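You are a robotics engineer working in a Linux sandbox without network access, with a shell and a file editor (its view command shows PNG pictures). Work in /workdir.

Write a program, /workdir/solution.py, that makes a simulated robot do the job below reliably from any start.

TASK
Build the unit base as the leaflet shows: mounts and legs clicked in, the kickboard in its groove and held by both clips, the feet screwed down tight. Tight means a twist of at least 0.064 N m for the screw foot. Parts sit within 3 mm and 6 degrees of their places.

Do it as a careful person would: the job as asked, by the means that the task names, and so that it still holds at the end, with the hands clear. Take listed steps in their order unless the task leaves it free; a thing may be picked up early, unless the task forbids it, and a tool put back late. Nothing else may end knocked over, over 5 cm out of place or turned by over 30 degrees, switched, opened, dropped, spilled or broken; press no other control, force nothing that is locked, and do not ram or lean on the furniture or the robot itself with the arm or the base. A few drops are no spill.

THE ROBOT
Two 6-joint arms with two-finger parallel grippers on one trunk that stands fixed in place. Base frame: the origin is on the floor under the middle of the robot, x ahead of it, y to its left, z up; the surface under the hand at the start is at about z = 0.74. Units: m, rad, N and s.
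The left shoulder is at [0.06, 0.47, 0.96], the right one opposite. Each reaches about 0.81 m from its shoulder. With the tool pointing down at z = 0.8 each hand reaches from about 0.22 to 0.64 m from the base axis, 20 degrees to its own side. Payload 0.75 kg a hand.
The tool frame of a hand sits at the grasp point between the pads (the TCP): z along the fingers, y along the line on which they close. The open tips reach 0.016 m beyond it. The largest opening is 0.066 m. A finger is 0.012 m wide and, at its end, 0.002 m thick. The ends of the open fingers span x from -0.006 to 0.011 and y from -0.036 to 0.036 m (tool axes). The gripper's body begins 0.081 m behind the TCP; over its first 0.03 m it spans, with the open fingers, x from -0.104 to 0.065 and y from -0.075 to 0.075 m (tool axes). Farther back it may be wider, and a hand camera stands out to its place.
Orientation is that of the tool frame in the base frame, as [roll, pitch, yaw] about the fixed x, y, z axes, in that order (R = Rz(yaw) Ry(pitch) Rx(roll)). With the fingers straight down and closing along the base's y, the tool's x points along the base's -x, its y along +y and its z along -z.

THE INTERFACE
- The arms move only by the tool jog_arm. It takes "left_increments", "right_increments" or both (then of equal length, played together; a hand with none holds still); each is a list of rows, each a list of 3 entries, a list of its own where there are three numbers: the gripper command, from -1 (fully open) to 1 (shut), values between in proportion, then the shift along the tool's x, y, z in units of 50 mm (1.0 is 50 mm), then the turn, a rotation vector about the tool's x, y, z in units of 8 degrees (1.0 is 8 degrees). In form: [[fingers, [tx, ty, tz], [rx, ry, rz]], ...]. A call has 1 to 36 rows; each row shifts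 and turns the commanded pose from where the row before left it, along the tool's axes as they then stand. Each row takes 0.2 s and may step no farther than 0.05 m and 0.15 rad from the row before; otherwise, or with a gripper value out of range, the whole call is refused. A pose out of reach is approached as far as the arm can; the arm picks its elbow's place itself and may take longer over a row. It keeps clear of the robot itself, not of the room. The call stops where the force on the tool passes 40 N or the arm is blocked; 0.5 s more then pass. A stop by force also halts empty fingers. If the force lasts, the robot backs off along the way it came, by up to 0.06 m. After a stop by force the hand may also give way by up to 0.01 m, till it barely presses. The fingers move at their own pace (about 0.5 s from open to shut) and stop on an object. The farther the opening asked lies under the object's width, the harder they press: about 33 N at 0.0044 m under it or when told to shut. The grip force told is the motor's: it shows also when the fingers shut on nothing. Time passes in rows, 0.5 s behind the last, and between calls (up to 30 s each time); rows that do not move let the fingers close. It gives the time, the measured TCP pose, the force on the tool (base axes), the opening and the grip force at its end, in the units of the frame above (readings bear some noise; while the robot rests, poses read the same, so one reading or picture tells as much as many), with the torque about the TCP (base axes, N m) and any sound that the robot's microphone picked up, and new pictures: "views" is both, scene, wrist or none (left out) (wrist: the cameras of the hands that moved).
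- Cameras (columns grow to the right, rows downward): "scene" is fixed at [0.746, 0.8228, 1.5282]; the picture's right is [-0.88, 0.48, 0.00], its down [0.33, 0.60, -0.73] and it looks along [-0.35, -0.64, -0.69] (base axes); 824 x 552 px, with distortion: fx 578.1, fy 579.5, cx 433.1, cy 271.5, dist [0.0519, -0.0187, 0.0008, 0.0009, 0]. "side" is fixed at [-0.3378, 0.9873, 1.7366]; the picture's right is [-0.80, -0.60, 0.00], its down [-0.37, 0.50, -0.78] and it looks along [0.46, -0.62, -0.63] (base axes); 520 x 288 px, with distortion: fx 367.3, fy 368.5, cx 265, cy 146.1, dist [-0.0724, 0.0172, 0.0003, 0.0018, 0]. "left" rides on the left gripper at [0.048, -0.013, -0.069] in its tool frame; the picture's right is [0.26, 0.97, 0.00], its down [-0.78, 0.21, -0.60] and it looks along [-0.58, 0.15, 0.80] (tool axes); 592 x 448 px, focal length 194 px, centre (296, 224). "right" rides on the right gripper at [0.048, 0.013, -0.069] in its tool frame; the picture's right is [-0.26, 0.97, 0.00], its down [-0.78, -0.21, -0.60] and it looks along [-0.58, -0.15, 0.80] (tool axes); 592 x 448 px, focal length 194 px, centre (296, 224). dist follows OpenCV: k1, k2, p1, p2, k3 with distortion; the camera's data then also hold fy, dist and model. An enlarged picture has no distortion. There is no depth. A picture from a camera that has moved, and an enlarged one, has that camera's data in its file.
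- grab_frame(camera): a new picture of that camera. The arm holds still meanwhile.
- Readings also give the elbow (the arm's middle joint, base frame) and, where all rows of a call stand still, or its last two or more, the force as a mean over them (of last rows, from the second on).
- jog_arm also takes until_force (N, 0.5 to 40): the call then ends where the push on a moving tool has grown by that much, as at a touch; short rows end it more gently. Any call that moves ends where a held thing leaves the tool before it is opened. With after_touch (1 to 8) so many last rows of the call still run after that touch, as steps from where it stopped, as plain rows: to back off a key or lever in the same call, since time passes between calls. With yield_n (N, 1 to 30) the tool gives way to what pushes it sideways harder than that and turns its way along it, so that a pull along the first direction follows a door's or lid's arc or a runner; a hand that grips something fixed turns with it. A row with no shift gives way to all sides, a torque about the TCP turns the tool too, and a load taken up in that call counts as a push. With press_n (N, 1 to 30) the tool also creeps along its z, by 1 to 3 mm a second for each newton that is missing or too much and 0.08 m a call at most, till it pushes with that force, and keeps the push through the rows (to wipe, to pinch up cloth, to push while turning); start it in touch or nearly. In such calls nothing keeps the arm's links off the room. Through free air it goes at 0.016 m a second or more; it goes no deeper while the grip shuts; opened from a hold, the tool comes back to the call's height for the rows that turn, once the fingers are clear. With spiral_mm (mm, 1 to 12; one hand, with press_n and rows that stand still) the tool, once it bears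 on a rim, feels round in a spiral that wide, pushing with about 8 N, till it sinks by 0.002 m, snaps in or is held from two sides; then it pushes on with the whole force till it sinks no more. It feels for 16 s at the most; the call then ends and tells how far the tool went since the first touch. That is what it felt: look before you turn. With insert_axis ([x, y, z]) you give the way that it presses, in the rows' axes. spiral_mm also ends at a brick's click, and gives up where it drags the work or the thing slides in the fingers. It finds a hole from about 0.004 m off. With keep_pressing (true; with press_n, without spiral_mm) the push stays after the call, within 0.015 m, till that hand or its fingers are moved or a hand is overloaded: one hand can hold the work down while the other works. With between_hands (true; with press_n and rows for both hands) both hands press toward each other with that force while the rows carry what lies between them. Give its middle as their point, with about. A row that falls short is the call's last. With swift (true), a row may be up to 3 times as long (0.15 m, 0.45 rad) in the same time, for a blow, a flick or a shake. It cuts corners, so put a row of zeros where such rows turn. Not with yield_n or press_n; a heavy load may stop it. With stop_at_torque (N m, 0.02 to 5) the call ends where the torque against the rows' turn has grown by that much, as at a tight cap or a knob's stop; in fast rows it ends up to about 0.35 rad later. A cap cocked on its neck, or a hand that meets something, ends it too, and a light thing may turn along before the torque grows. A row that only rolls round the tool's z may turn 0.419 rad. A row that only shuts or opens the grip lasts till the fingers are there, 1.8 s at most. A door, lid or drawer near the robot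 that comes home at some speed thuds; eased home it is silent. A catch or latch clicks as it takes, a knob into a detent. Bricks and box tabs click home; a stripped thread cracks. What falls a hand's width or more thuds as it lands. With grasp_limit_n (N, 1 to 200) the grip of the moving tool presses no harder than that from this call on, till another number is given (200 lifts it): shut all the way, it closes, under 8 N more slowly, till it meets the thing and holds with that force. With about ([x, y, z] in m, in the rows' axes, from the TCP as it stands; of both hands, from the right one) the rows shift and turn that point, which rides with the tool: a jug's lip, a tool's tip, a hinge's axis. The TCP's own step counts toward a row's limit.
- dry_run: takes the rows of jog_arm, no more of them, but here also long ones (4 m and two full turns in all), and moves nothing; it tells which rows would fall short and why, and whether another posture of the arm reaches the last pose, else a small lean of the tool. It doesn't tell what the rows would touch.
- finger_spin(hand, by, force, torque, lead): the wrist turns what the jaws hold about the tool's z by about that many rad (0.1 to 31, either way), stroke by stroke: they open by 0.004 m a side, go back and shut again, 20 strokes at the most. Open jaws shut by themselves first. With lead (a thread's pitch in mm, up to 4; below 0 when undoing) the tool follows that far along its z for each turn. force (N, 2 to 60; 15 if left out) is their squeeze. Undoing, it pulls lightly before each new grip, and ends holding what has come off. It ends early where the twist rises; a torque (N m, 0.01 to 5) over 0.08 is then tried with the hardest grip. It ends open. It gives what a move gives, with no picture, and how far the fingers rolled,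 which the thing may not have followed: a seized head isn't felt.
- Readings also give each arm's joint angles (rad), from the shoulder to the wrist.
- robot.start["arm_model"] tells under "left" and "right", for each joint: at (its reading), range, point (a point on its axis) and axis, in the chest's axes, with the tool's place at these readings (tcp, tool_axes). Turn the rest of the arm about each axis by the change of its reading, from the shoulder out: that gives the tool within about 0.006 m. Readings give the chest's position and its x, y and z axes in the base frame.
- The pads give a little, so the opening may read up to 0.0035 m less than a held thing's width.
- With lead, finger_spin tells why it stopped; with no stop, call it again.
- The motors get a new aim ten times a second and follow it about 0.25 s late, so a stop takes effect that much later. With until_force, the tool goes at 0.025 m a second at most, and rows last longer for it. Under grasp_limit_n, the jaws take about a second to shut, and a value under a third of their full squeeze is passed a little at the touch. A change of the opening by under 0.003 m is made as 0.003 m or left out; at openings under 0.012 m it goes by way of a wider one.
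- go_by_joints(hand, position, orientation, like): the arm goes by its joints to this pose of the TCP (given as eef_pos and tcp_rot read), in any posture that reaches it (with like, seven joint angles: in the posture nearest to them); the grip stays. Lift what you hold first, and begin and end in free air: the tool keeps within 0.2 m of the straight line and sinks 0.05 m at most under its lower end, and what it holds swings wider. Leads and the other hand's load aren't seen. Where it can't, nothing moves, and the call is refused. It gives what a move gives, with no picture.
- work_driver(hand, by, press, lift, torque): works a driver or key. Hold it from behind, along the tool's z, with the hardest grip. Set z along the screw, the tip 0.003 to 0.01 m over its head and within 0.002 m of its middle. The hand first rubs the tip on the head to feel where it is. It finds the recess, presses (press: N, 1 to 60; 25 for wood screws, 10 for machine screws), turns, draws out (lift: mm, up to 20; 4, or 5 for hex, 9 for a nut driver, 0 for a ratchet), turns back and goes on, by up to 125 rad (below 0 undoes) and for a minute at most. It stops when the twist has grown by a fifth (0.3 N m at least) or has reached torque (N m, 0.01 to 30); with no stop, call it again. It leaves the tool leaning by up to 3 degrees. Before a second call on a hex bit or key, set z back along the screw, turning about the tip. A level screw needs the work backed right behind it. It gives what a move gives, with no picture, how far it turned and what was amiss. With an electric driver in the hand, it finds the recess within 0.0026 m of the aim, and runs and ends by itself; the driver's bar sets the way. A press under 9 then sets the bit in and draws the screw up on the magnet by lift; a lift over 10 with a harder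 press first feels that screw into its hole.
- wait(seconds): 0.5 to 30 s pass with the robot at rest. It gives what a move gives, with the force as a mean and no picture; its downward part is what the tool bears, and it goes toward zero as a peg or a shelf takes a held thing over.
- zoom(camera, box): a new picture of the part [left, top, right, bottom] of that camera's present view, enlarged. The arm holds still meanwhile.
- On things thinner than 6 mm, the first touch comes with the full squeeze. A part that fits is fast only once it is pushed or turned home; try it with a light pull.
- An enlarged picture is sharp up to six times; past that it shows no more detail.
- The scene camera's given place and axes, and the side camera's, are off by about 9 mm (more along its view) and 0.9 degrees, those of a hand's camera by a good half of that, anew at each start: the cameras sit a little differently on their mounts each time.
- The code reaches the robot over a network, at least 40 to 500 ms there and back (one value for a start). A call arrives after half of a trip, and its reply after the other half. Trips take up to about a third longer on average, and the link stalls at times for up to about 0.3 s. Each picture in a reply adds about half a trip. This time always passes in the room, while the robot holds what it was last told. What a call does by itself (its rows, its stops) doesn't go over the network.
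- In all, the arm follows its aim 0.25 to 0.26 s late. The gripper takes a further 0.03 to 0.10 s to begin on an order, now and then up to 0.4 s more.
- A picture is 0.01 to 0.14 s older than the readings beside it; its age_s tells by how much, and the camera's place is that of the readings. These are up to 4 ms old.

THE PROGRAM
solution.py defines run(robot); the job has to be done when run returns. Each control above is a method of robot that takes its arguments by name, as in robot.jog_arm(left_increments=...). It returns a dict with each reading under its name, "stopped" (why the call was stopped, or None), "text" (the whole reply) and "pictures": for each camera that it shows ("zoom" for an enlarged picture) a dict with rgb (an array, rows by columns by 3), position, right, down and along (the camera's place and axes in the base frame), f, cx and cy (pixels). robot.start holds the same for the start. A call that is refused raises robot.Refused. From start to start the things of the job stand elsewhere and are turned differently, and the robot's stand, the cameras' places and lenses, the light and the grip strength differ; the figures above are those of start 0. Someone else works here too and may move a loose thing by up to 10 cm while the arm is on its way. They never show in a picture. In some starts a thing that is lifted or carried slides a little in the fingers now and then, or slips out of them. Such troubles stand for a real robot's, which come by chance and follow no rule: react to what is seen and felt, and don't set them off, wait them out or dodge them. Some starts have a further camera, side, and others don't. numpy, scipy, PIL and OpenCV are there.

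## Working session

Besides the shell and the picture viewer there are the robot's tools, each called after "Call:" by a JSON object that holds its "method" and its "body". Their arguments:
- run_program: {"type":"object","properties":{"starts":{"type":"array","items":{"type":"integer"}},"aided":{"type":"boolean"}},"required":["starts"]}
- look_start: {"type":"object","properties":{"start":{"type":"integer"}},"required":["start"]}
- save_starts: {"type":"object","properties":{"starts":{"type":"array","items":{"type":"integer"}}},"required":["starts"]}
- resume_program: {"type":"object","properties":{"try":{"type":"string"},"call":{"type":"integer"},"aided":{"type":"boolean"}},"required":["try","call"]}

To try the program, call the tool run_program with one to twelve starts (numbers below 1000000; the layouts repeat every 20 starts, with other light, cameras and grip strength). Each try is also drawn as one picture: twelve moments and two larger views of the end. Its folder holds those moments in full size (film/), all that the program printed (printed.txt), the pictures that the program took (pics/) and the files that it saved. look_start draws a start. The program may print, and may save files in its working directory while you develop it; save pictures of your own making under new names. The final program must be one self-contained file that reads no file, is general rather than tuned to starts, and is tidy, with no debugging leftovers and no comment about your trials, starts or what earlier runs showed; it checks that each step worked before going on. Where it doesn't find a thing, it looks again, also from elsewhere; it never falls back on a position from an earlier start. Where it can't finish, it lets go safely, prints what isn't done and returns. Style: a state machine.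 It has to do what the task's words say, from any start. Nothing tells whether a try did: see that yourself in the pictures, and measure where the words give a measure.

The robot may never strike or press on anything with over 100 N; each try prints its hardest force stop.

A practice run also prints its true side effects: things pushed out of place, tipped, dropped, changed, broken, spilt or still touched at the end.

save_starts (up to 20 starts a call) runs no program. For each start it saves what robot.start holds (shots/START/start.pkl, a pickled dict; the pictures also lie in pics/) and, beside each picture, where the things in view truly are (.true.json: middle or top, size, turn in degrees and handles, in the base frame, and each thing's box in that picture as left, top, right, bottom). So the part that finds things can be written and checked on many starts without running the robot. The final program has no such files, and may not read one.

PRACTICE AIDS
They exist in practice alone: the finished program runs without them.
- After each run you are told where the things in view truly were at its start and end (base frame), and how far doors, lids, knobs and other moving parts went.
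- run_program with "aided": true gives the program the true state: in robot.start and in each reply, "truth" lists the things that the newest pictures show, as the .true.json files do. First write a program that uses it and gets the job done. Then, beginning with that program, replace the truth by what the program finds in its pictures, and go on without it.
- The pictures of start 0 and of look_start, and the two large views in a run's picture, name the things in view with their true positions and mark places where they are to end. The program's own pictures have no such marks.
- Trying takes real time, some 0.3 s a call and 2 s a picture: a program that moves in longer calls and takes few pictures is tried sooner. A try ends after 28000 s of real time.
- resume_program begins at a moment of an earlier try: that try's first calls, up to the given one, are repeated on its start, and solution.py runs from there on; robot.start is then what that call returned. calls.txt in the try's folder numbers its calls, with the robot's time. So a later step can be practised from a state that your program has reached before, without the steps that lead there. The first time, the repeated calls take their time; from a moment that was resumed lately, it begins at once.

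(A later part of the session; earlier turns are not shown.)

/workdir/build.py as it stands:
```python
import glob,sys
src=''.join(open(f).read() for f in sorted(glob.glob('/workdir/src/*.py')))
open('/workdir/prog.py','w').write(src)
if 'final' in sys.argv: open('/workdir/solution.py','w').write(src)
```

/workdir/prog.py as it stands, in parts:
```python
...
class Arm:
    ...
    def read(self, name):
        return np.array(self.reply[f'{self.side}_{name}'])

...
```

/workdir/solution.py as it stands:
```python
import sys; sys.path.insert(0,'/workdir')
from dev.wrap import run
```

```bash
cd /workdir && cat src/g_plan.py src/h_robot.py
```

```text
# ------------------------------------------------------------------------------------ planning

TURNS = rz(np.arange(36) * np.pi / 18)
LEANS = np.array([0] + [sign * lean for lean in (10, 20, 30, 40, 50, 60, 75, 90, 110, 130)
                        for sign in (1, -1)])
LEG_NIPS = [(0.01, 0.032, 140), (0.03, 0.036, 140), (0.042, 0.036, 140), (0.063, 0.032, 140),
            (0.075, 0.032, 140)]
HOVER = 0.02
LIFT = at(z=0.045)
STROKE = np.linspace(-2.7, 2.7, 39)
KICKBOARD_LEAN = at(y=-0.004) @ rx(0.15) @ at(y=0.008)


@dataclass(eq=False)
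class Move:
    """One pick and put. It ends in a seat, or else at a free place for a new grasp."""
    arm: Arm
    part: Part
    held: np.ndarray  # the part's pose in the tool frame
    width: float      # of the part between the jaws
    opening: float    # of the jaws as they come around it
    goal: np.ndarray  # the part's pose at the end, in the floor board's frame
    seat: Seat
    origin: np.ndarray = None  # the tool's pose where it took the part
    failures: int = 0
    landings: list = field(default_factory=list)  # where it has come down on the seat's rim
    drift: np.ndarray = 0.0  # how far it tends to stray from its aim on the way down

    @property
    def troubled(self):
        """Whether looking again has not helped, so that the move has to go on by feel."""
        return self.failures > 1


class Grips:
    """The ways to take a kind of part: tool poses in the part's frame, up to its own symmetry.

    A leg that is taken from the side sits more safely deep in the jaws, where there is room.
    nipping: awkward and tight ways count too, such as a leg by one end with the very fingertips.
    """

    def __init__(self, kind, nipping=False):
        skews = (0, -15, 15, -30, 30)
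        turns = ([0] if kind.round else [0, 180] if kind is KICKBOARD
                 else [side + skew for side in (90, 270) for skew in skews + (-45, 45) * nipping])
        rows = [(turn, lean, height, width, 0, 0) for height, width, steepest in kind.holds
                for lean in LEANS[abs(LEANS) <= steepest] for turn in turns]
        if kind is LEG:
            rows += [(*row[:4], 0.004, -0.15) for row in rows if abs(row[1]) >= 40]
        if nipping:
            holds = LEG_NIPS if kind is LEG else kind.holds
            rows += [(turn, lean, height, width, 0, 3) for height, width, steepest in holds
                     for lean in range(-steepest, steepest + 1, 5) for turn in turns]
        if nipping and kind is LEG:
            rows += lattice((0, 2.5, 5, 7.5), (-100, -90, -80, 80, 90, 100), (0.01, 0.075),
                            [0.032], [-0.006], [5]).tolist()
        turn, lean, height, self.widths, depth, penalty = np.array(rows, float).T
        self.kind, self.nipping = kind, nipping
        self.openings = self.widths + np.where(depth < 0, 0.005, JAW_ROOM)
        self.tools = (rz(np.radians(turn)) @ at(z=height) @ ry(np.radians(180 - lean))
                      @ at(*-PAD) @ at(z=depth))
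        self.penalty = (penalty + 0.15 * (height != height[0])
                        + 0.3 * np.sin(2 * np.radians(turn)) ** 2)

    def rate(self, arms, space, pose, hover):
        """For each arm and grip, the least cost of holding the part at a pose, and the tool there.

        hover: a displacement of the part that has to be in reach as well.
        """
        tools = pose @ TURNS[:None if self.kind.round else 1, None] @ self.tools
        costs = np.zeros((len(arms),) + tools.shape[:2])
        for arm, cost in zip(arms, costs):
            q = arm.joints_for(tools)
            cost += (0.6 * arm.strain(q) + 0.6 * arm.strain(arm.joints_for(hover @ tools))
                     + 0.5 * (1 + tools[..., 2, 2]) + 2 * tools[..., 2, 1] ** 2)
            cost[tools[..., 2, 2] > -0.4] = np.inf
            for opening in set(self.openings):
                check = np.isfinite(cost) & (self.openings == opening)
                cost[check] += space.crowding(arm, q[check], opening, self.nipping)
        return costs.min(1), tools[costs.argmin(1), np.arange(len(self.tools))]

    def rate_resting(self, arms, space, pose):
        return self.rate(arms, space, pose, LIFT)

    def rate_seat(self, arms, space, pose):
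        """As rate, for pressing the part into a seat, which is surer with an upright tool."""
        lean = pose @ KICKBOARD_LEAN @ inv(pose) if self.kind is KICKBOARD else np.eye(4)
        costs, tools = self.rate(arms, space, pose, at(z=self.kind.entry + HOVER) @ lean)
        return costs + 3.5 * (1 + tools[..., 2, 2]) + 0.2 * (tools[..., 2, 0] > 0.05), tools


def free_places(work, space):
    """A few roomy places on the table, well apart and as near to both arms as may be."""
    room = CELL * ndimage.distance_transform_edt(work.table & (space.heights < TABLE + 0.002))
    points = lattice(np.arange(0.24, 0.62, 0.01), np.arange(-0.45, 0.45, 0.01), [TABLE])
    points = points[look_up(room, points) > 0.05]
    worth = 3 * np.minimum(look_up(room, points), 0.08) - norm(points - (0.35, 0, TABLE), axis=1)
    chosen = []
    for point in points[np.argsort(-worth)]:
        if all(norm(point - other) > 0.09 for other in chosen):
            chosen.append(point)
    return [at(*point) for point in chosen[:6]]


def stations(work, kind, space, in_hand=False):
    """Free poses in which a part can be set down for a new grasp, upright or on its side.

    The kickboard could not be taken up from its side, and is stood free only if it has to be.
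    """
    if kind is KICKBOARD and not in_hand:
        return []
    table = free_places(work, space)
    small = lattice((-0.09, -0.045, 0, 0.045, 0.09), (-0.055, 0.01, 0.08))
    poses = [where @ kind.resting(0, yaw) for yaw in np.arange(1 if kind.round else 4) * np.pi / 2
             for where in [*work.floor @ at(*small.T), *table]]
    poses += [where @ kind.resting(tilt, yaw) for tilt in kind.tilts if 80 < tilt < 120
              and kind.round for where in [*work.floor @ at(y=[-0.035, 0.05]), *table]
              for yaw in np.arange(12) * np.pi / 6]
    corners = place(np.array(poses), kind.corners)
    corners[..., 2] = corners[..., 2].min(1, keepdims=True)
    return [pose for pose, gap in zip(poses, space.gap(corners, 25)) if gap > -0.004]


def rate_taking(work, grips, part):
    """For each arm and grip, the cost of picking a part up, and the tool's pose for it.

    After setbacks the costs are varied, so that the same thing is not tried over and over.
    """
    costs, tools = grips.rate_resting(work.arms, work.space(without=[part]), part.pose)
    costs += 0.4 * np.clip(work.setbacks - 1, 0, 3) * work.random.random(costs.shape)
    return costs + grips.penalty, tools


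def cheapest_move(work, grips, takes, puts):
    """The best move from some (part, costs, tools) to some (seat, costs, tools), or None."""
    totals = np.array([[take[1] + put[1] for put in puts] for take in takes])
    if not np.isfinite(totals).any():
        return None
    which, end, side, grip = np.unravel_index(totals.argmin(), totals.shape)
    (part, _, take_tools), (seat, _, put_tools) = takes[which], puts[end]
    held = inv(take_tools[side, grip]) @ part.pose
    return Move(work.arms[side], part, held, grips.widths[grip], grips.openings[grip],
                inv(work.floor) @ put_tools[side, grip] @ held, seat)


def plan_move(work, parts, seats):
    """The first move on the cheapest way of one of the parts into one of the seats, or None.

    A part goes first if it would be hard to get at once these seats are filled.
    """
    grips, arms = Grips(parts[0].kind, work.nipping), work.arms
    space = work.space(without=parts if len(parts) == 1 else ())
    takes = [(part, *rate_taking(work, grips, part)) for part in parts]
    puts = [(seat, *grips.rate_seat(arms, space, work.seat_pose(seat))) for seat in seats]
    onward = np.min([costs for _, costs, _ in puts], 0)
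    hardest = max((costs + onward).min() for _, costs, _ in takes)
    places = stations(work, grips.kind, space) if hardest > 1.2 else []
    if places:
        rests, tools = zip(*(grips.rate_resting(arms, space, pose) for pose in places))
        rests = np.array(rests) + 0.5 * grips.penalty
        for _ in range(3):
            costs = rests + 1.0 + (rests + onward).min((1, 2), keepdims=True)
            onward = np.minimum(onward, costs.min(0))
        puts += zip(itertools.repeat(None), costs, tools)
    later = Space(work.space(without=parts).heights,
                  [solid for seat in seats for solid in solids_of(seat.kind, work.seat_pose(seat))])
    takes = [(part, costs - min(grips.rate_resting(arms, later, part.pose)[0].min(), 8), tools)
             for part, costs, tools in takes]
    return cheapest_move(work, grips, takes, puts)


def plan_aside(work, part):
    """A move that puts a part out of the way, somewhere else on the table; or None."""
    grips, space = Grips(part.kind), work.space(without=[part])
    puts = [(None, *grips.rate_resting(work.arms, space, pose))
            for pose in stations(work, part.kind, space)
            if norm(spot(pose) - spot(part.pose)) > 0.15 and not work.is_on_floor(pose)]
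    puts = [(seat, costs + costs.min(), tools) for seat, costs, tools in puts]
    return cheapest_move(work, grips, [(part, *rate_taking(work, grips, part))], puts)


def plan_put(work, move, seats):
    """Gives the part in hand a new goal: a seat, else a free place, else where it came from."""
    grips, space, arms = Grips(move.part.kind), work.space(), [move.arm]
    grips.tools, grips.openings = inv(move.held)[None], np.array([move.opening])
    options = [(0, seat, grips.rate_seat(arms, space, work.seat_pose(seat))) for seat in seats]
    options += [(5, None, grips.rate_resting(arms, space, pose))
                for pose in stations(work, grips.kind, space, in_hand=True)]
    lowest = place(np.array([move.part.pose, move.origin @ move.held]), grips.kind.corners).min(1)
    back = at(z=lowest[0, 2] - lowest[1, 2]) @ move.origin
    options += [(20, None, (np.zeros((1, 1)), back[None, None]))]
    _, move.seat, (_, tools) = min(options, key=lambda option: option[0] + option[2][0].item())
    move.goal, move.landings = inv(work.floor) @ tools[0, 0] @ move.held, []


def plan_hold(work, seats, shift=np.zeros(3)):
    """The best way to take hold of the part in one of some seats, and to keep it over a shift."""
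    options = []
    for seat in seats:
        grips, pose = Grips(seat.kind), work.floor @ (seat.local if seat.done else seat.seen)
        costs, tools = grips.rate(work.arms, work.space(without=[seat]), pose, at(*shift) @ LIFT)
        costs += grips.penalty + 2 * (1 + tools[..., 2, 2])
        side, grip = np.unravel_index(costs.argmin(), costs.shape)
        lever = spot(pose) - spot(work.floor)
        swing = 8 * abs(np.cross(lever, unit(shift))[2]) - 3 * lever @ unit(shift)
        options.append((costs.min() + swing,
                        Move(work.arms[side], Part(seat.kind, pose), inv(tools[side, grip]) @ pose,
                             grips.widths[grip], grips.openings[grip], seat.local, seat)))
    cost, move = min(options, key=lambda option: option[0], default=(np.inf, None))
    return move if np.isfinite(cost) else None


def likeliest_mouth(play, landings):
    """Where a seat's mouth most likely is, now that some places were found to be rim."""
    places = play * lattice(*[np.linspace(-5, 5, 31)] * 2, [0])

    def opens_at(points):
        return np.exp(-(norm((points[..., None, :] - places)[..., :2], axis=-1) / play) ** 4)

    belief = np.exp(-norm(places, axis=1) / 0.0005)
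    for landing in landings:
        belief *= 1 - 0.85 * opens_at(landing)
    return places[(opens_at(places) @ belief).argmax()]


def drawn_back(tool, distance):
    """A tool pose raised as steeply as a part between the open jaws allows."""
    return at(*distance * unit(Z - tool[2, 1] * tool[:3, 1])) @ tool


def screwing_posture(arm, foot):
    """The posture at the start of a stroke: the tool's axis on that of an upright foot."""
    tool = arm.facing(spot(foot) + (FOOT.holds[0][0] + PAD[2]) * Z)
    return np.r_[arm.joints_for(tool)[:5], STROKE[0]]


def plan_screwing(work, seat):
    """The arm that can turn the foot in a seat, or None."""
    def strain(arm):
        return arm.strain(screwing_posture(arm, at(z=0.02) @ work.floor @ seat.local))
    arm = min(work.arms, key=strain)
    return arm if np.isfinite(strain(arm)) else None


def clear_shifts(work, stride):
    """The shifts over which the floor board stays on the table and touches nothing."""
    shifts = stride * lattice(np.arange(-0.18 // stride, 0.061 / stride),
                              np.arange(-0.14 // stride, 0.141 / stride), [0])
    loose = Space(work.ground, [solid for part in work.parts
                                for solid in solids_of(part.kind, part.pose)])
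    cells = CELL * (np.stack(np.indices((181, 181)), -1) - 90)
    stamp = np.float32((abs(cells @ work.floor[:2, :2]) < FLOOR_HALF + 0.008).all(-1))
    overlap = cv2.filter2D(np.float32(loose.heights > TABLE + 0.002), -1, stamp)
    swept = look_up(overlap, spot(work.floor) + shifts[:, None] * np.linspace(0, 1, 30)[:, None])
    holes = place(work.floor, np.pad(HOLES, ((0, 0), (0, 1)))) + shifts[:, None]
    borne = look_up(ndimage.binary_erosion(work.table, iterations=5), holes).all(1)
    nearest = 0.33 if work.open_seats()[0].kind is FOOT else 0.35
    return shifts[borne & (np.diff(swept, axis=1) < 0.5).all(1)
                  & (work.floor[0, 3] + shifts[:, 0] > nearest)]


def plan_shift(work):
    """A clear shift of the floor board that brings its open seats within easy reach, or None.

    The kickboard creeps along its groove when the board is dragged, so the board is put right
    for the feet before it goes in.
    """
    kind, shifts = work.open_seats()[0].kind, np.vstack([np.zeros(3), clear_shifts(work, 0.005)])
    easy, bearable = (0.6, 0.02) if kind.snaps else (0.548, 0.005 if kind is KICKBOARD else 0.022)
    beyond = 0.0
    for seat in work.seats:
        if seat.kind in (KICKBOARD, FOOT) and not seat.done:
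            points = spot(work.seat_pose(seat), -0.02 * Y * (seat.kind is KICKBOARD)) + shifts
            reach = np.min([norm((points - arm.shoulder)[:, :2], axis=1) for arm in work.arms], 0)
            beyond = np.hypot(beyond, np.maximum(reach - (easy if seat.kind is FOOT else 0.6), 0))
    best = (beyond + 0.03 * norm(shifts, axis=1)).argmin()
    gain = beyond[0] - beyond[best]
    return shifts[best] if beyond[0] > bearable and gain > (0.02 if kind.snaps else 0.004) else None


def plan_drag(work, shift):
    """A hold on a bare mount or leg and the first stretch of a shift of the board, or None."""
    if shift is None:
        return None
    tops = {tuple(seat.local[:2, 3]): seat for seat in work.seats if seat.filled}
    shift = shift / np.ceil(norm(shift) / 0.07)
    move = plan_hold(work, [seat for seat in tops.values() if seat.done and seat.kind.snaps], shift)
    return move and (move, shift)


def clearances(work, parts):
    """The changes after which one of some parts could be picked up, the most useful first.

    Each is a shift of the floor board and None, or None and a loose part that has to go.
    """
    grips, options = Grips(parts[0].kind, work.nipping), []
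    changes = [(shift, None) for shift in clear_shifts(work, 0.02) if shift.any()]
    changes += [(None, other) for other in work.parts if other not in parts
                and min(norm(spot(other.pose) - spot(part.pose)) for part in parts) < 0.25]
    for shift, other in changes:
        trial = copy.copy(work)
        trial.parts = [part for part in work.parts if part is not other]
        trial.floor = work.floor if other else at(*shift) @ work.floor
        cost = min(rate_taking(trial, grips, part)[0].min() for part in parts)
        options.append((cost + (0.8 if other else 5 * norm(shift)), shift, other))
    return [option[1:] for option in sorted(options, key=lambda option: option[0])
            if np.isfinite(option[0])]


# ------------------------------------------------------------------------ moving and looking

TABLE_POINTS = lattice(np.arange(0.2, 0.82, 0.03), np.arange(-0.75, 0.76, 0.03), [TABLE + 0.02])
ON_THE_TABLE = (0.001, 0.001, 0.0007, 0.003, 0.003, 0.005)
ON_THE_FLOOR = (0.003, 0.003, 0.0004, 0.005, 0.005, 0.005)


class Workplace:
    """The arms, what is known of the things on the table, and the ways to move and look."""

    def __init__(self, robot):
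        self.robot = robot
        self.arms = [Arm(robot, 'left'), Arm(robot, 'right')]
        for arm in self.arms:
            arm.sight = View(robot.start['pictures'][arm.side], arm)
        self.active = None
        self.random = np.random.default_rng(0)
        self.floor = self.table = None
        self.seats, self.parts = make_seats(), []
        self.nipping = False  # whether there is no other way left to get at a part
        self.setbacks = 0     # troubles since a seat was last filled
        self.ground = np.maximum(bare_ground(), np.where(GRID[..., 0] < 0.58, 0.86, 0.94))
        self.ground = self.ground.astype(np.float32)

    # What is known

    def seat_pose(self, seat):
        pose = self.floor @ seat.local
        if seat.kind is FOOT and seat.done:
            pose = pose @ at(z=FOOT_TIGHT - seat.local[2, 3])
        return pose

    def open_seats(self):
        """The seats that are not done in the first step of the leaflet that has any."""
        seats = [seat for seat in self.seats if not seat.done]
        return [seat for seat in seats if seat.kind is seats[0].kind]

    def empty_seats(self, kind):
        return [seat for seat in self.open_seats() if seat.kind is kind and not seat.filled]

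    def filled_seats(self, kind):
        return [seat for seat in self.seats if seat.kind is kind and seat.filled]

    def is_on_floor(self, pose):
        return (abs(spot(inv(self.floor) @ pose)[:2]) < FLOOR_HALF).all()

    def things(self, without=()):
        """Kind and pose of each seated or loose part."""
        return ([(seat.kind, self.seat_pose(seat)) for seat in self.seats
                 if seat.filled and seat not in without]
                + [(part.kind, part.pose) for part in self.parts if part not in without])

    def space(self, without=(), parts=True):
        solids = [] if self.floor is None else [place(self.floor, FLOOR_BLOCK)]
        for kind, pose in self.things(without) if parts else ():
            solids += solids_of(kind, pose)
        return Space(self.ground, solids)

    # Moving

    def travel(self, arm, goal):
        """Brings an arm to a posture, over everything, once the other arm has made room."""
        if self.active not in (arm, None):
            self.park(self.active)
        self.active = arm
        arm.force = np.zeros(3)
        up, across, down = self.space().route(arm, arm.within_range(goal))
        if len(up) > 2:
            arm.follow(up[1:])
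        arm.trim = np.zeros(6)
        arm.anchor()
        arm.follow(np.vstack([across[::2], across[-1]]))
        if len(down) > 2:
            arm.follow(down[1:])

    def park(self, arm):
        self.active = arm
        self.travel(arm, arm.joints_for(arm.facing(np.array([0.36, 0.53 * arm.sign, 1.04]))))
        self.active = None

    # Looking

    def view(self, arm):
        return View(self.robot.grab_frame(camera=arm.side)['pictures'][arm.side], arm)

    def close_up(self, arm, points):
        """An enlarged picture of some points."""
        size = arm.sight.size
        pixels = arm.sight.project(place(inv(arm.tool() @ arm.eye), points))
        low, high = np.clip([pixels.min(0) - 18, pixels.max(0) + 18], 0, size)
        half = size / 2 * np.clip(((high - low) / size).max(), 0.2, 1)
        middle = np.clip((low + high) / 2, half, size - half)
        box = np.r_[middle - half, middle + half].tolist()
        return View(self.robot.zoom(camera=arm.side, box=box)['pictures']['zoom'], arm)

    def outlooks(self, arm, tools, targets):
        """The safe postures among some tool poses, their cameras' places and what they show."""
        postures, space, sight = arm.joints_for(np.array(tools)), self.space(), arm.sight
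        postures = postures[arm.strain(postures) < 0.5]
        postures = postures[space.headroom(arm, postures[:, None], 25) > 0.03]
        if not len(postures):
            raise Trouble('no place to look from')
        cameras = arm.tool_at(postures) @ arm.eye
        shown = sight.shows(place(sight.camera @ inv(cameras), targets), sight.hidden)
        return postures, spot(cameras), shown

    def beside(self, arm, tool, point):
        """A tool pose near a given one, from which a point is seen from above, past the load."""
        tools = at(*place(TURNS[::2], [0.055 * X])[:, 0].T) @ tool
        postures, sight = arm.joints_for(tools), arm.sight
        pixels = sight.project(place(inv(tools @ arm.eye), [point]))
        hand = sight.project(place(inv(arm.eye), np.vstack([*arm.load, finger_points(0.035)])))
        room = np.min([norm(pixels - hand, axis=2).min(1), *(pixels[:, 0].T - 10),
                       *(sight.size * [1, 0.55] - pixels[:, 0]).T], 0)
        steepness = unit(spot(tools @ arm.eye) - point)[:, 2]
        merit = np.minimum(room, 45) + 60 * steepness - 10 * arm.strain(postures)
        merit[self.space().headroom(arm, postures[:, None], 7) < 0.005] = -np.inf
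        return tools[merit.argmax()] if np.isfinite(merit.max()) else tool

    def visit(self, arm, postures):
        """Goes to each of some postures, with open jaws, and comes to rest there."""
        for q in postures:
            self.travel(arm, q)
            arm.opening = FULL_OPENING
            arm.rest()
            yield q

    def views(self, arm, targets, count, least=0.0):
        """Yields wide views of the targets, from postures unlike each other."""
        draws = self.random.uniform([0.22, -0.08, 0.92, -0.4, -0.4, -1.7],
                                    [0.66, 0.62, 1.06, 0.6, 0.4, 1.7], (900, 6))
        draws[:, 1] *= arm.sign
        postures, eyes, shown = self.outlooks(
            arm, [arm.facing(draw[:3], *draw[3:]) for draw in draws], targets)
        distance = norm(targets - eyes[:, None], axis=2)
        worth = shown * np.minimum(0.36 / distance, 1) ** 3 * (shown.mean(1)[:, None] >= least)
        traits = np.c_[eyes / 0.25, postures[:, 3:] / 2.5]
        need, novelty, chosen = np.ones(len(targets)), np.ones(len(postures)), []
        for _ in range(count):
            best = (np.sqrt(worth @ need) * novelty).argmax()
            chosen.append(postures[best])
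            need = need * (1 - 0.5 * worth[best])
            novelty = np.minimum(novelty, norm(traits - traits[best], axis=1))
        for _ in self.visit(arm, sorted(chosen, key=lambda q: q[0] * arm.sign)):
            yield self.view(arm)

    def close_views(self, arm, kind, pose, thing, count=2):
        """Enlarged, slanting and clear views of a part or a filled seat, from several sides."""
        middle, corners = spot(pose, kind.middle), place(pose, kind.corners)
        draws = self.random.uniform([-0.14, -0.04, 0.06, -0.6, -0.6, -2.6],
                                    [0.08, 0.04, 0.2, 0.9, 0.6, 2.6], (1500, 6))
        targets = corners[::len(corners) // 24]
        postures, eyes, shown = self.outlooks(
            arm, [arm.facing(middle, *draw[3:]) @ at(*-draw[:3]) for draw in draws], targets)
        rays = eyes[:, None] - targets
        along = targets[:, None] + unit(rays)[:, :, None] * np.linspace(0.02, 0.15, 14)[:, None]
        clear = self.space(without=[thing]).gap(along, 2) > 0
        ways, distance = unit(eyes - middle), norm(eyes - middle, axis=1)
        cost = ((ways[:, 2] - 0.7) / 0.35) ** 2 + 3 * distance
        cost += 0.1 * norm(postures - arm.goal, axis=1) + 2 * (ways[:, :2] @ pose[:2, 2]) ** 2
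        worth = (0.01 + (shown & clear).mean(1)) ** 2 * np.exp(-cost)
        chosen = []
        for _ in range(count):
            chosen.append(postures[worth.argmax()])
            worth = worth * np.minimum(norm(ways - ways[worth.argmax()], axis=1), 0.8)
        return [self.close_up(arm, corners) for _ in self.visit(arm, chosen)]

    def fit_floor(self, views, reaches, spread, shaded=False):
        """Fits the floor board near where it was, leaving out what other things hide.

        shaded: the strip beyond the kickboard, which may lie in deep shadow, is left out too.
        """
        solids = [ROBOT_STAND] + [solid for thing in self.things() for solid in solids_of(*thing)]
        solids += [place(self.floor, FLOOR_STRIP)] * shaded
        masks = [view.hidden | grown(view.cover(solids + view.load), 5) for view in views]
        return fit_edges(FLOOR_EDGES, views, levelled(self.floor), spread, reaches, masks)

    def track_floor(self, views):
        """Follows the floor board, which may have slid; gives the fit, or None if there is none."""
        for reaches, looseness in (((5, 3, 2), 1), ((20, 12, 7, 4, 2), [10, 10, 1, 1, 1, 10])):
            fit = self.fit_floor(views, reaches, np.multiply(ON_THE_TABLE, looseness))
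            if fit.share > 0.8 or fit.expected < 20:
                self.floor = fit.pose
                return fit
        if self.filled_seats(KICKBOARD):
            fit = self.fit_floor(views, (5, 3, 2), ON_THE_TABLE, shaded=True)
            if fit.share > 0.9 and fit.matched > 60:
                self.floor = fit.pose
                return fit
        return None

    def track_seat(self, arm, seat, held):
        """Follows the floor board by its edges and by the posts of mount and leg at a seat.

        Tells whether it is where it was; the posts decide, where enough of them is in view.
        """
        edges = self.track_floor([self.view(arm)])
        seats = [other for other in self.seats[:self.seats.index(seat)]
                 if seat.kind is KICKBOARD or norm((other.local - seat.local)[:2, 3]) < 0.001]
        if not seats:
            return bool(edges)
        main = seat if seat.kind is KICKBOARD else seats[:2][-1]
        pieces = [place(inv(main.local) @ other.local, piece)
                  for other in seats for piece in other.kind.pieces]
        posts = replace(seats[:2][-1].kind, pieces=pieces)
        pose, top = self.seat_pose(main), posts.holds[0][0] * Z
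        view = self.close_up(arm, place(pose, posts.corners))
        others = self.things(without=seats) + [held]
        fit = fit_part(posts, pose, [view], others, ON_THE_FLOOR, FLOOR_TOP)
        if fit.share > 0.6 and fit.matched > 20:
            self.floor = at(*spot(fit.pose, top) - spot(pose, top)) @ self.floor
            return True
        return bool(edges) and fit.expected < 30
```

```bash
cd /workdir && python3 build.py final && cp solution.py old/solution_048.py && python3 -m pyflakes solution.py 2>/dev/null; python3 -c "import ast;ast.parse(open('solution.py').read())" && awk 'length>100' solution.py | wc -l && grep -n "open(\|pickle\|truth\|imwrite\|import " solution.py && wc -l solution.py && ls runs | grep -c "start5[0-9][0-9]$"
```

```text
0
7:import copy
8:import itertools
9:from dataclasses import dataclass, field, replace
11:import cv2
12:import numpy as np
13:from numpy.linalg import inv, norm
14:from scipy import ndimage
15:from scipy.linalg import block_diag
16:from scipy.optimize import least_squares
17:from scipy.spatial import ConvexHull
18:from scipy.spatial.transform import Rotation
2371 solution.py
0
```

Call:
{"method": "run_program", "body": {"starts": [503,505,508,511,513,518]}}

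```text
start 503: the program ran to its end; ended at 2751 s after 1521 calls; force stops 0; side effects: none; picture: runs/048_start503/film.png
truly, at the start (base frame, m): unit floor middle [0.379, 0.066, 0.749], turned -87.0 degrees; kickboard middle [0.412, 0.281, 0.789], turned 179.0 degrees; kickboard clip middle [0.237, 0.476, 0.748], turned 113.0 degrees; kickboard clip middle [0.265, 0.35, 0.748], turned -164.0 degrees; leg mount middle [0.396, 0.468, 0.764], turned -87.0 degrees; unit leg middle [0.267, -0.157, 0.758], turned 106.0 degrees; screw foot middle [0.578, -0.446, 0.758], turned 36.0 degrees; leg mount middle [0.401, 0.382, 0.764], turned -87.0 degrees; unit leg middle [0.35, -0.149, 0.758], turned 58.0 degrees; screw foot middle [0.626, -0.309, 0.758], turned -169.0 degrees; leg mount middle [0.631, 0.399, 0.757], turned 158.0 degrees; unit leg middle [0.42, -0.16, 0.758], turned -33.0 degrees; screw foot middle [0.278, -0.27, 0.758], turned -171.0 degrees; leg mount middle [0.487, 0.387, 0.764], turned -87.0 degrees; unit leg middle [0.582, -0.123, 0.758], turned -45.0 degrees; screw foot middle [0.671, -0.166, 0.758], turned 105.0 degrees
truly, at the end (base frame, m): unit floor middle [0.347, 0.01, 0.749], turned -86.0 degrees; kickboard middle [0.239, 0.003, 0.797], turned -86.0 degrees; kickboard clip middle [0.279, -0.094, 0.822], turned -87.0 degrees; kickboard clip middle [0.265, 0.104, 0.822], turned -86.0 degrees; leg mount middle [0.286, -0.094, 0.765], turned -154.0 degrees; unit leg middle [0.43, 0.117, 0.805], turned -103.0 degrees; screw foot middle [0.444, -0.083, 0.845], turned 78.0 degrees; leg mount middle [0.272, 0.105, 0.765], turned -124.0 degrees; unit leg middle [0.272, 0.105, 0.805], turned -110.0 degrees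; screw foot middle [0.272, 0.105, 0.845], turned -131.0 degrees; leg mount middle [0.444, -0.083, 0.765], turned 148.0 degrees; unit leg middle [0.286, -0.094, 0.805], turned -58.0 degrees; screw foot middle [0.286, -0.094, 0.845], turned -136.0 degrees; leg mount middle [0.43, 0.117, 0.765], turned -110.0 degrees; unit leg middle [0.444, -0.083, 0.805], turned -24.0 degrees; screw foot middle [0.43, 0.117, 0.845], turned 111.0 degrees
The unit base is built.

start 505: the program ran to its end; ended at 2719 s after 1579 calls; force stops 0; side effects: none; picture: runs/048_start505/film.png
truly, at the start (base frame, m): unit floor middle [0.458, 0.101, 0.749], turned -90.0 degrees; kickboard middle [0.496, 0.313, 0.789], turned -177.0 degrees; kickboard clip middle [0.394, 0.608, 0.748], turned 109.0 degrees; kickboard clip middle [0.336, 0.401, 0.748], turned 127.0 degrees; leg mount middle [0.457, 0.503, 0.764], turned -90.0 degrees; unit leg middle [0.277, -0.193, 0.758], turned 108.0 degrees; screw foot middle [0.296, -0.322, 0.758], turned 174.0 degrees; leg mount middle [0.457, 0.417, 0.764], turned -90.0 degrees; unit leg middle [0.354, -0.159, 0.758], turned -103.0 degrees; screw foot middle [0.568, -0.385, 0.758], turned 96.0 degrees; leg mount middle [0.65, 0.535, 0.757], turned 131.0 degrees; unit leg middle [0.466, -0.139, 0.758], turned -3.0 degrees; screw foot middle [0.6, -0.194, 0.758], turned -73.0 degrees; leg mount middle [0.543, 0.417, 0.764], turned -90.0 degrees; unit leg middle [0.607, -0.099, 0.758], turned 60.0 degrees; screw foot middle [0.451, -0.424, 0.758], turned 130.0 degrees
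truly, at the end (base frame, m): unit floor middle [0.333, 0.005, 0.749], turned -96.0 degrees; kickboard middle [0.225, 0.017, 0.797], turned -96.0 degrees; kickboard clip middle [0.267, 0.112, 0.822], turned -96.0 degrees; kickboard clip middle [0.248, -0.087, 0.822], turned -96.0 degrees; leg mount middle [0.432, 0.095, 0.765], turned -127.0 degrees; unit leg middle [0.432, 0.095, 0.805], turned -172.0 degrees; screw foot middle [0.432, 0.095, 0.845], turned 56.0 degrees; leg mount middle [0.412, -0.104, 0.765], turned -40.0 degrees; unit leg middle [0.412, -0.104, 0.805], turned -12.0 degrees; screw foot middle [0.412, -0.104, 0.845], turned 129.0 degrees; leg mount middle [0.255, -0.088, 0.765], turned 50.0 degrees; unit leg middle [0.275, 0.111, 0.805], turned -167.0 degrees; screw foot middle [0.275, 0.111, 0.845], turned -35.0 degrees; leg mount middle [0.275, 0.111, 0.765], turned -132.0 degrees; unit leg middle [0.255, -0.088, 0.805], turned 13.0 degrees; screw foot middle [0.255, -0.088, 0.845], turned 160.0 degrees
pick: the mount is not under the hand
The unit base is built.

start 508: the program ran to its end; ended at 2946 s after 1638 calls; force stops 0; side effects: none; picture: runs/048_start508/film.png
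truly, at the start (base frame, m): unit floor middle [0.361, 0.108, 0.749], turned -92.0 degrees; kickboard middle [0.383, 0.327, 0.789], turned -179.0 degrees; kickboard clip middle [0.243, 0.519, 0.748], turned 71.0 degrees; kickboard clip middle [0.237, 0.389, 0.748], turned 112.0 degrees; leg mount middle [0.407, 0.503, 0.764], turned -90.0 degrees; unit leg middle [0.289, -0.085, 0.758], turned 176.0 degrees; screw foot middle [0.449, -0.402, 0.758], turned 124.0 degrees; leg mount middle [0.407, 0.417, 0.764], turned -90.0 degrees; unit leg middle [0.284, -0.162, 0.758], turned -6.0 degrees; screw foot middle [0.263, -0.241, 0.758], turned -105.0 degrees; leg mount middle [0.658, 0.573, 0.757], turned 167.0 degrees; unit leg middle [0.388, -0.122, 0.758], turned -68.0 degrees; screw foot middle [0.607, -0.213, 0.758], turned -179.0 degrees; leg mount middle [0.604, 0.444, 0.757], turned -129.0 degrees; unit leg middle [0.598, -0.125, 0.758], turned 179.0 degrees; screw foot middle [0.272, -0.336, 0.758], turned -134.0 degrees
truly, at the end (base frame, m): unit floor middle [0.347, 0.013, 0.749], turned -91.0 degrees; kickboard middle [0.239, 0.014, 0.797], turned -91.0 degrees; kickboard clip middle [0.27, -0.086, 0.822], turned -90.0 degrees; kickboard clip middle [0.273, 0.114, 0.822], turned -90.0 degrees; leg mount middle [0.277, -0.086, 0.765], turned -155.0 degrees; unit leg middle [0.277, -0.086, 0.805], turned -7.0 degrees; screw foot middle [0.277, -0.086, 0.845], turned 172.0 degrees; leg mount middle [0.438, 0.111, 0.765], turned -108.0 degrees; unit leg middle [0.28, 0.114, 0.805], turned -36.0 degrees; screw foot middle [0.438, 0.111, 0.845], turned -70.0 degrees; leg mount middle [0.435, -0.089, 0.765], turned 110.0 degrees; unit leg middle [0.438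, 0.111, 0.805], turned -104.0 degrees; screw foot middle [0.28, 0.114, 0.845], turned -143.0 degrees; leg mount middle [0.28, 0.114, 0.765], turned 77.0 degrees; unit leg middle [0.435, -0.089, 0.805], turned -76.0 degrees; screw foot middle [0.435, -0.089, 0.845], turned -126.0 degrees
The unit base is built.

start 511: the program ran to its end; ended at 2908 s after 1717 calls; force stops 0; side effects: none; picture: runs/048_start511/film.png
truly, at the start (base frame, m): unit floor middle [0.458, 0.11, 0.749], turned -87.0 degrees; kickboard middle [0.504, 0.325, 0.789], turned -179.0 degrees; kickboard clip middle [0.419, 0.496, 0.748], turned 66.0 degrees; kickboard clip middle [0.322, 0.429, 0.748], turned -154.0 degrees; leg mount middle [0.568, 0.502, 0.764], turned -93.0 degrees; unit leg middle [0.382, -0.143, 0.758], turned 5.0 degrees; screw foot middle [0.401, -0.347, 0.758], turned 51.0 degrees; leg mount middle [0.563, 0.416, 0.764], turned -93.0 degrees; unit leg middle [0.48, -0.107, 0.758], turned 76.0 degrees; screw foot middle [0.64, -0.11, 0.758], turned -73.0 degrees; leg mount middle [0.742, 0.544, 0.757], turned 81.0 degrees; unit leg middle [0.551, -0.104, 0.758], turned -118.0 degrees; screw foot middle [0.505, -0.384, 0.758], turned 1.0 degrees; leg mount middle [0.649, 0.411, 0.764], turned -93.0 degrees; unit leg middle [0.75, -0.212, 0.758], turned -83.0 degrees; screw foot middle [0.676, -0.247, 0.758], turned -92.0 degrees
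truly, at the end (base frame, m): unit floor middle [0.338, 0.007, 0.749], turned -87.0 degrees; kickboard middle [0.231, 0.001, 0.797], turned -87.0 degrees; kickboard clip middle [0.27, -0.097, 0.822], turned -88.0 degrees; kickboard clip middle [0.258, 0.103, 0.822], turned -88.0 degrees; leg mount middle [0.422, 0.112, 0.765], turned -121.0 degrees; unit leg middle [0.276, -0.097, 0.805], turned 102.0 degrees; screw foot middle [0.265, 0.103, 0.845], turned 157.0 degrees; leg mount middle [0.276, -0.097, 0.765], turned -152.0 degrees; unit leg middle [0.422, 0.112, 0.805], turned -151.0 degrees; screw foot middle [0.422, 0.112, 0.845], turned -20.0 degrees; leg mount middle [0.265, 0.103, 0.765], turned -99.0 degrees; unit leg middle [0.265, 0.103, 0.805], turned -132.0 degrees; screw foot middle [0.276, -0.097, 0.845], turned 49.0 degrees; leg mount middle [0.434, -0.087, 0.765], turned -117.0 degrees; unit leg middle [0.434, -0.087, 0.805], turned -96.0 degrees; screw foot middle [0.434, -0.087, 0.845], turned -97.0 degrees
The unit base is built.

start 513: the program ran to its end; ended at 2985 s after 1538 calls; force stops 0; side effects: none; picture: runs/048_start513/film.png
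truly, at the start (base frame, m): unit floor middle [0.432, 0.016, 0.749], turned 177.0 degrees; kickboard middle [0.467, 0.211, 0.789], turned 175.0 degrees; kickboard clip middle [0.267, 0.327, 0.748], turned -68.0 degrees; kickboard clip middle [0.307, 0.405, 0.748], turned -71.0 degrees; leg mount middle [0.483, 0.399, 0.764], turned -88.0 degrees; unit leg middle [0.265, -0.217, 0.782], turned -116.0 degrees; screw foot middle [0.665, -0.393, 0.758], turned 11.0 degrees; leg mount middle [0.485, 0.313, 0.764], turned -88.0 degrees; unit leg middle [0.381, -0.221, 0.758], turned -5.0 degrees; screw foot middle [0.291, -0.414, 0.758], turned -141.0 degrees; leg mount middle [0.444, 0.509, 0.757], turned -3.0 degrees; unit leg middle [0.492, -0.224, 0.758], turned -129.0 degrees; screw foot middle [0.619, -0.307, 0.758], turned -59.0 degrees; leg mount middle [0.571, 0.315, 0.764], turned -88.0 degrees; unit leg middle [0.552, -0.228, 0.782], turned -84.0 degrees; screw foot middle [0.272, -0.327, 0.758], turned 137.0 degrees
truly, at the end (base frame, m): unit floor middle [0.343, 0.002, 0.749], turned -180.0 degrees; kickboard middle [0.342, 0.109, 0.797], turned -180.0 degrees; kickboard clip middle [0.442, 0.077, 0.822], turned -178.0 degrees; kickboard clip middle [0.242, 0.077, 0.822], turned -179.0 degrees; leg mount middle [0.243, -0.088, 0.765], turned -135.0 degrees; unit leg middle [0.443, -0.088, 0.805], turned -150.0 degrees; screw foot middle [0.242, 0.07, 0.845], turned 55.0 degrees; leg mount middle [0.442, 0.07, 0.765], turned -82.0 degrees; unit leg middle [0.242, 0.07, 0.805], turned -47.0 degrees; screw foot middle [0.442, 0.07, 0.845], turned 132.0 degrees; leg mount middle [0.443, -0.088, 0.765], turned -72.0 degrees; unit leg middle [0.442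, 0.07, 0.805], turned -17.0 degrees; screw foot middle [0.443, -0.088, 0.845], turned -41.0 degrees; leg mount middle [0.242, 0.07, 0.765], turned -126.0 degrees; unit leg middle [0.243, -0.088, 0.805], turned -40.0 degrees; screw foot middle [0.243, -0.088, 0.845], turned 146.0 degrees
insert: the mount is held up before it gets to its seat
The unit base is built.

start 518: the program ran to its end; ended at 3226 s after 1888 calls; force stops 0; side effects: none; picture: runs/048_start518/film.png
truly, at the start (base frame, m): unit floor middle [0.492, -0.046, 0.749], turned -86.0 degrees; kickboard middle [0.465, 0.171, 0.789], turned 173.0 degrees; kickboard clip middle [0.285, 0.434, 0.748], turned -108.0 degrees; kickboard clip middle [0.364, 0.282, 0.748], turned -129.0 degrees; leg mount middle [0.459, 0.357, 0.764], turned -96.0 degrees; unit leg middle [0.314, -0.309, 0.758], turned 120.0 degrees; screw foot middle [0.339, -0.483, 0.758], turned 14.0 degrees; leg mount middle [0.45, 0.271, 0.764], turned -96.0 degrees; unit leg middle [0.286, -0.138, 0.782], turned -67.0 degrees; screw foot middle [0.65, -0.374, 0.758], turned -162.0 degrees; leg mount middle [0.519, 0.472, 0.757], turned 47.0 degrees; unit leg middle [0.442, -0.275, 0.782], turned -75.0 degrees; screw foot middle [0.515, -0.351, 0.762], turned -90.0 degrees; leg mount middle [0.718, 0.303, 0.757], turned -121.0 degrees; unit leg middle [0.615, -0.26, 0.758], turned -169.0 degrees; screw foot middle [0.456, -0.53, 0.758], turned -162.0 degrees
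truly, at the end (base frame, m): unit floor middle [0.366, -0.034, 0.749], turned -86.0 degrees; kickboard middle [0.258, -0.041, 0.797], turned -86.0 degrees; kickboard clip middle [0.298, -0.139, 0.822], turned -86.0 degrees; kickboard clip middle [0.284, 0.06, 0.822], turned -86.0 degrees; leg mount middle [0.306, -0.139, 0.765], turned -167.0 degrees; unit leg middle [0.291, 0.061, 0.805], turned 158.0 degrees; screw foot middle [0.449, 0.072, 0.845], turned 172.0 degrees; leg mount middle [0.291, 0.061, 0.765], turned -119.0 degrees; unit leg middle [0.464, -0.127, 0.805], turned -70.0 degrees; screw foot middle [0.464, -0.127, 0.845], turned 65.0 degrees; leg mount middle [0.449, 0.072, 0.765], turned 31.0 degrees; unit leg middle [0.306, -0.139, 0.805], turned -60.0 degrees; screw foot middle [0.291, 0.061, 0.845], turned -31.0 degrees; leg mount middle [0.464, -0.127, 0.765], turned -161.0 degrees; unit leg middle [0.449, 0.072, 0.805], turned -53.0 degrees; screw foot middle [0.306, -0.139, 0.845], turned -121.0 degrees
insert: the mount is held up before it gets to its seat
pick: the leg is not under the hand
carry: right arm: stopped in row 7 (right hand): the held thing left the tool; the commanded pose is now the measured one
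The unit base is built.
```

View /workdir/runs/048_start518/film.png

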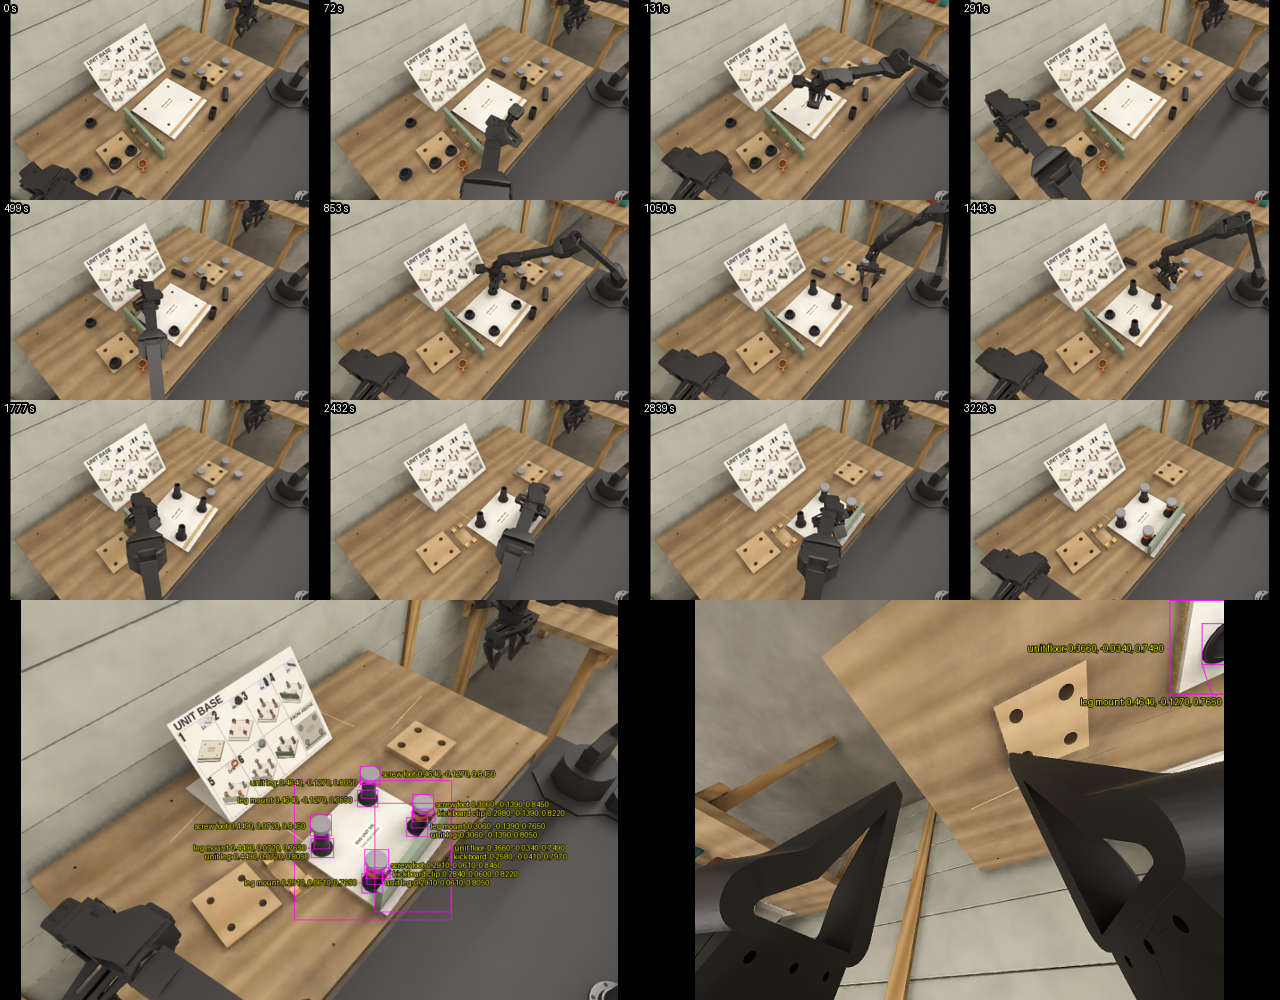

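```bash
cd /workdir && ls runs/048_start513 && cat dev/cp.py && head -c 600 runs/048_start513/calls.txt && for s in 503 505 508 511 513 518; do echo "== $s"; grep -n "heard\|thud\|stopped" runs/048_start$s/calls.txt | head -30 | cut -c1-160; done
```

```text
calls.txt
film
film.png
pics
printed.txt
solution.py
import sys,glob,os,cv2,numpy as np
def pics(run):
    d=glob.glob(f'/workdir/runs/{run}*')[0]
    calls=[int(l.split()[0]) for l in open(d+'/calls.txt') if l.split()[3] in('zoom','grab_frame')]
    fs=sorted((f for f in glob.glob(d+'/pics/*.png') if not os.path.basename(f).startswith('000')),key=lambda f:int(os.path.basename(f).split('_')[0]))
    assert len(fs)==len(calls),(len(fs),len(calls));return dict(zip(calls,fs))
if __name__=='__main__':
    P=pics(sys.argv[1]);ims=[]
    for c in sys.argv[2:]:
        im=cv2.resize(cv2.imread(P[int(c)]),(444,336),interpolation=cv2.INTER_AREA);cv2.putText(im,c,(5,20),0,.7,(0,0,255),2);ims.append(im)
    while len(ims)%3: ims.append(0*ims[0])
    cv2.imwrite('v/a.png',np.vstack([np.hstack(ims[i:i+3]) for i in range(0,len(ims),3)]))
1 0.9 s go_by_joints
2 7.4 s jog_arm
3 9.2 s jog_arm
4 11.1 s jog_arm
5 12.9 s jog_arm
6 14.8 s jog_arm
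7 16.7 s jog_arm
8 18.5 s jog_arm
9 19.6 s go_by_joints
10 22.8 s jog_arm
11 24.7 s jog_arm
12 26.5 s jog_arm
13 28.3 s jog_arm
14 30.2 s jog_arm
15 32.0 s jog_arm
16 33.9 s jog_arm
17 41.0 s jog_arm
18 42.0 s jog_arm
19 42.3 s grab_frame
20 48.2 s jog_arm
21 49.4 s jog_arm
22 49.8 s grab_frame
23 54.1 s jog_arm
24 55.2 s jog_arm
25 55.5 s grab_frame
26 59.1 s jog_arm
27 60.1 s jog_arm
28 60.5 s grab_frame
29 64.7 s jog_arm
30 65.7 s jog_arm
31 66.0 s grab_frame
32 71.3 s jog_arm
33 72.3 s j== 503
== 505
== 508
== 511
== 513
== 518
```

```bash
cd /workdir && for s in 513 518; do echo "== $s"; awk '$1>95 && $1<560 && $4!="jog_arm"{printf "%s%s ",$1,substr($4,1,2)}' runs/048_start$s/calls.txt; echo; done; sed -n '/def carry/,/def set_down/p' solution.py
```

```text
== 513
98gr 101gr 104gr 107gr 110gr 113gr 116gr 119gr 122gr 125gr 128gr 132gr 135gr 138gr 141gr 144gr 147gr 150gr 153gr 156gr 159gr 162zo 167zo 172zo 183zo 184gr 204zo 205gr 211zo 227gr 230zo 234zo 240zo 252zo 253gr 277gr 282zo 283gr 299zo 300gr 305zo 310zo 316zo 331zo 332gr 352zo 353gr 358zo 363zo 369zo 380zo 381gr 394zo 399zo 405zo 416zo 417gr 435zo 436gr 441zo 446zo 452zo 463zo 464gr 465zo 485zo 486gr 491zo 495zo 500zo 511zo 512gr 513zo 530zo 531gr 536zo 541zo 547zo 558zo 559gr 
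== 518
98gr 101gr 104gr 107gr 110gr 113gr 116gr 119gr 122gr 125gr 128gr 132gr 135gr 138gr 141gr 144gr 148gr 151gr 154gr 157gr 160gr 163zo 168zo 174zo 186zo 187gr 207zo 208gr 214zo 232gr 236zo 241zo 247zo 259zo 260gr 280zo 281gr 286zo 291zo 297zo 310zo 311gr 324zo 329zo 335zo 346zo 347gr 366zo 367gr 373zo 378zo 384zo 396zo 397gr 414zo 419zo 425zo 436zo 437gr 451gr 456zo 457gr 478zo 479gr 484zo 489zo 495zo 507zo 508gr 509zo 526zo 527gr 532zo 537zo 543zo 555zo 556gr 557zo 
    def carry(self):
        """Brings the part high over its goal, and looks at it and at what is to take it."""
        arm, seat, kind = self.move.arm, self.move.seat, self.move.part.kind
        tool = at(z=0.03 + (kind.entry if seat else 0.015)) @ self.tool_for(np.eye(4))
        if seat and kind is not KICKBOARD:
            tool = self.beside(arm, tool, spot(self.seat_pose(seat), kind.entry * Z))
        self.travel(arm, arm.joints_for(tool))
        arm.rest()
        if self.see_held() > 0.15:
            return self.choose
        if not seat:
            self.track_floor([self.view(arm)])
            return self.set_down
        seen = self.track_seat(arm, seat, (kind, arm.tool() @ self.move.held))
        if not seen and not self.move.troubled:
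            raise Trouble(f'the seat of the {kind.name} is not where it was')
        return self.slot_in if kind is KICKBOARD else self.insert

    def set_down(self):
```

```bash
cd /workdir && python3 dev/cp.py 048_start513 240 252 253 277 282 299 && cp v/a.png v/b.png && python3 dev/cp.py 048_start518 425 436 437 451 456 478 && python3 -c "
import cv2,numpy as np
cv2.imwrite('v/a.png',np.vstack([cv2.imread('v/b.png'),cv2.imread('v/a.png')]))"; sed -n 250,285p runs/048_start513/calls.txt | tr '\n' ';'; echo; sed -n 434,458p runs/048_start518/calls.txt | tr '\n' ';'
```

```text
250 555.5 s jog_arm;251 556.5 s jog_arm;252 556.8 s zoom;253 557.7 s grab_frame;254 560.3 s jog_arm;255 562.6 s jog_arm;256 564.2 s jog_arm;257 565.5 s jog_arm;258 567.0 s jog_arm;259 569.0 s jog_arm;260 571.1 s jog_arm;261 572.7 s jog_arm;262 574.0 s jog_arm;263 575.4 s jog_arm;264 577.4 s jog_arm;265 579.5 s jog_arm;266 581.8 s jog_arm;267 584.2 s jog_arm;268 586.4 s jog_arm;269 588.7 s jog_arm;270 590.3 s jog_arm;271 592.1 s jog_arm;272 593.6 s jog_arm;273 596.2 s jog_arm;274 603.7 s jog_arm;275 610.3 s jog_arm;276 611.5 s jog_arm;277 611.8 s grab_frame;278 618.6 s jog_arm;279 625.9 s jog_arm;280 628.0 s jog_arm;281 629.1 s jog_arm;282 629.4 s zoom;283 630.2 s grab_frame;284 632.9 s jog_arm;285 635.1 s jog_arm;
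434 789.4 s jog_arm;435 790.2 s jog_arm;436 790.3 s zoom;437 790.8 s grab_frame;438 792.9 s jog_arm;439 794.9 s jog_arm;440 796.9 s jog_arm;441 799.0 s jog_arm;442 801.0 s jog_arm;443 803.0 s jog_arm;444 804.4 s jog_arm;445 805.9 s jog_arm;446 807.1 s jog_arm;447 809.4 s jog_arm;448 814.8 s jog_arm;449 821.1 s jog_arm;450 822.1 s jog_arm;451 822.2 s grab_frame;452 828.7 s jog_arm;453 834.1 s jog_arm;454 835.9 s jog_arm;455 836.7 s jog_arm;456 836.8 s zoom;457 837.3 s grab_frame;458 839.4 s jog_arm;
```

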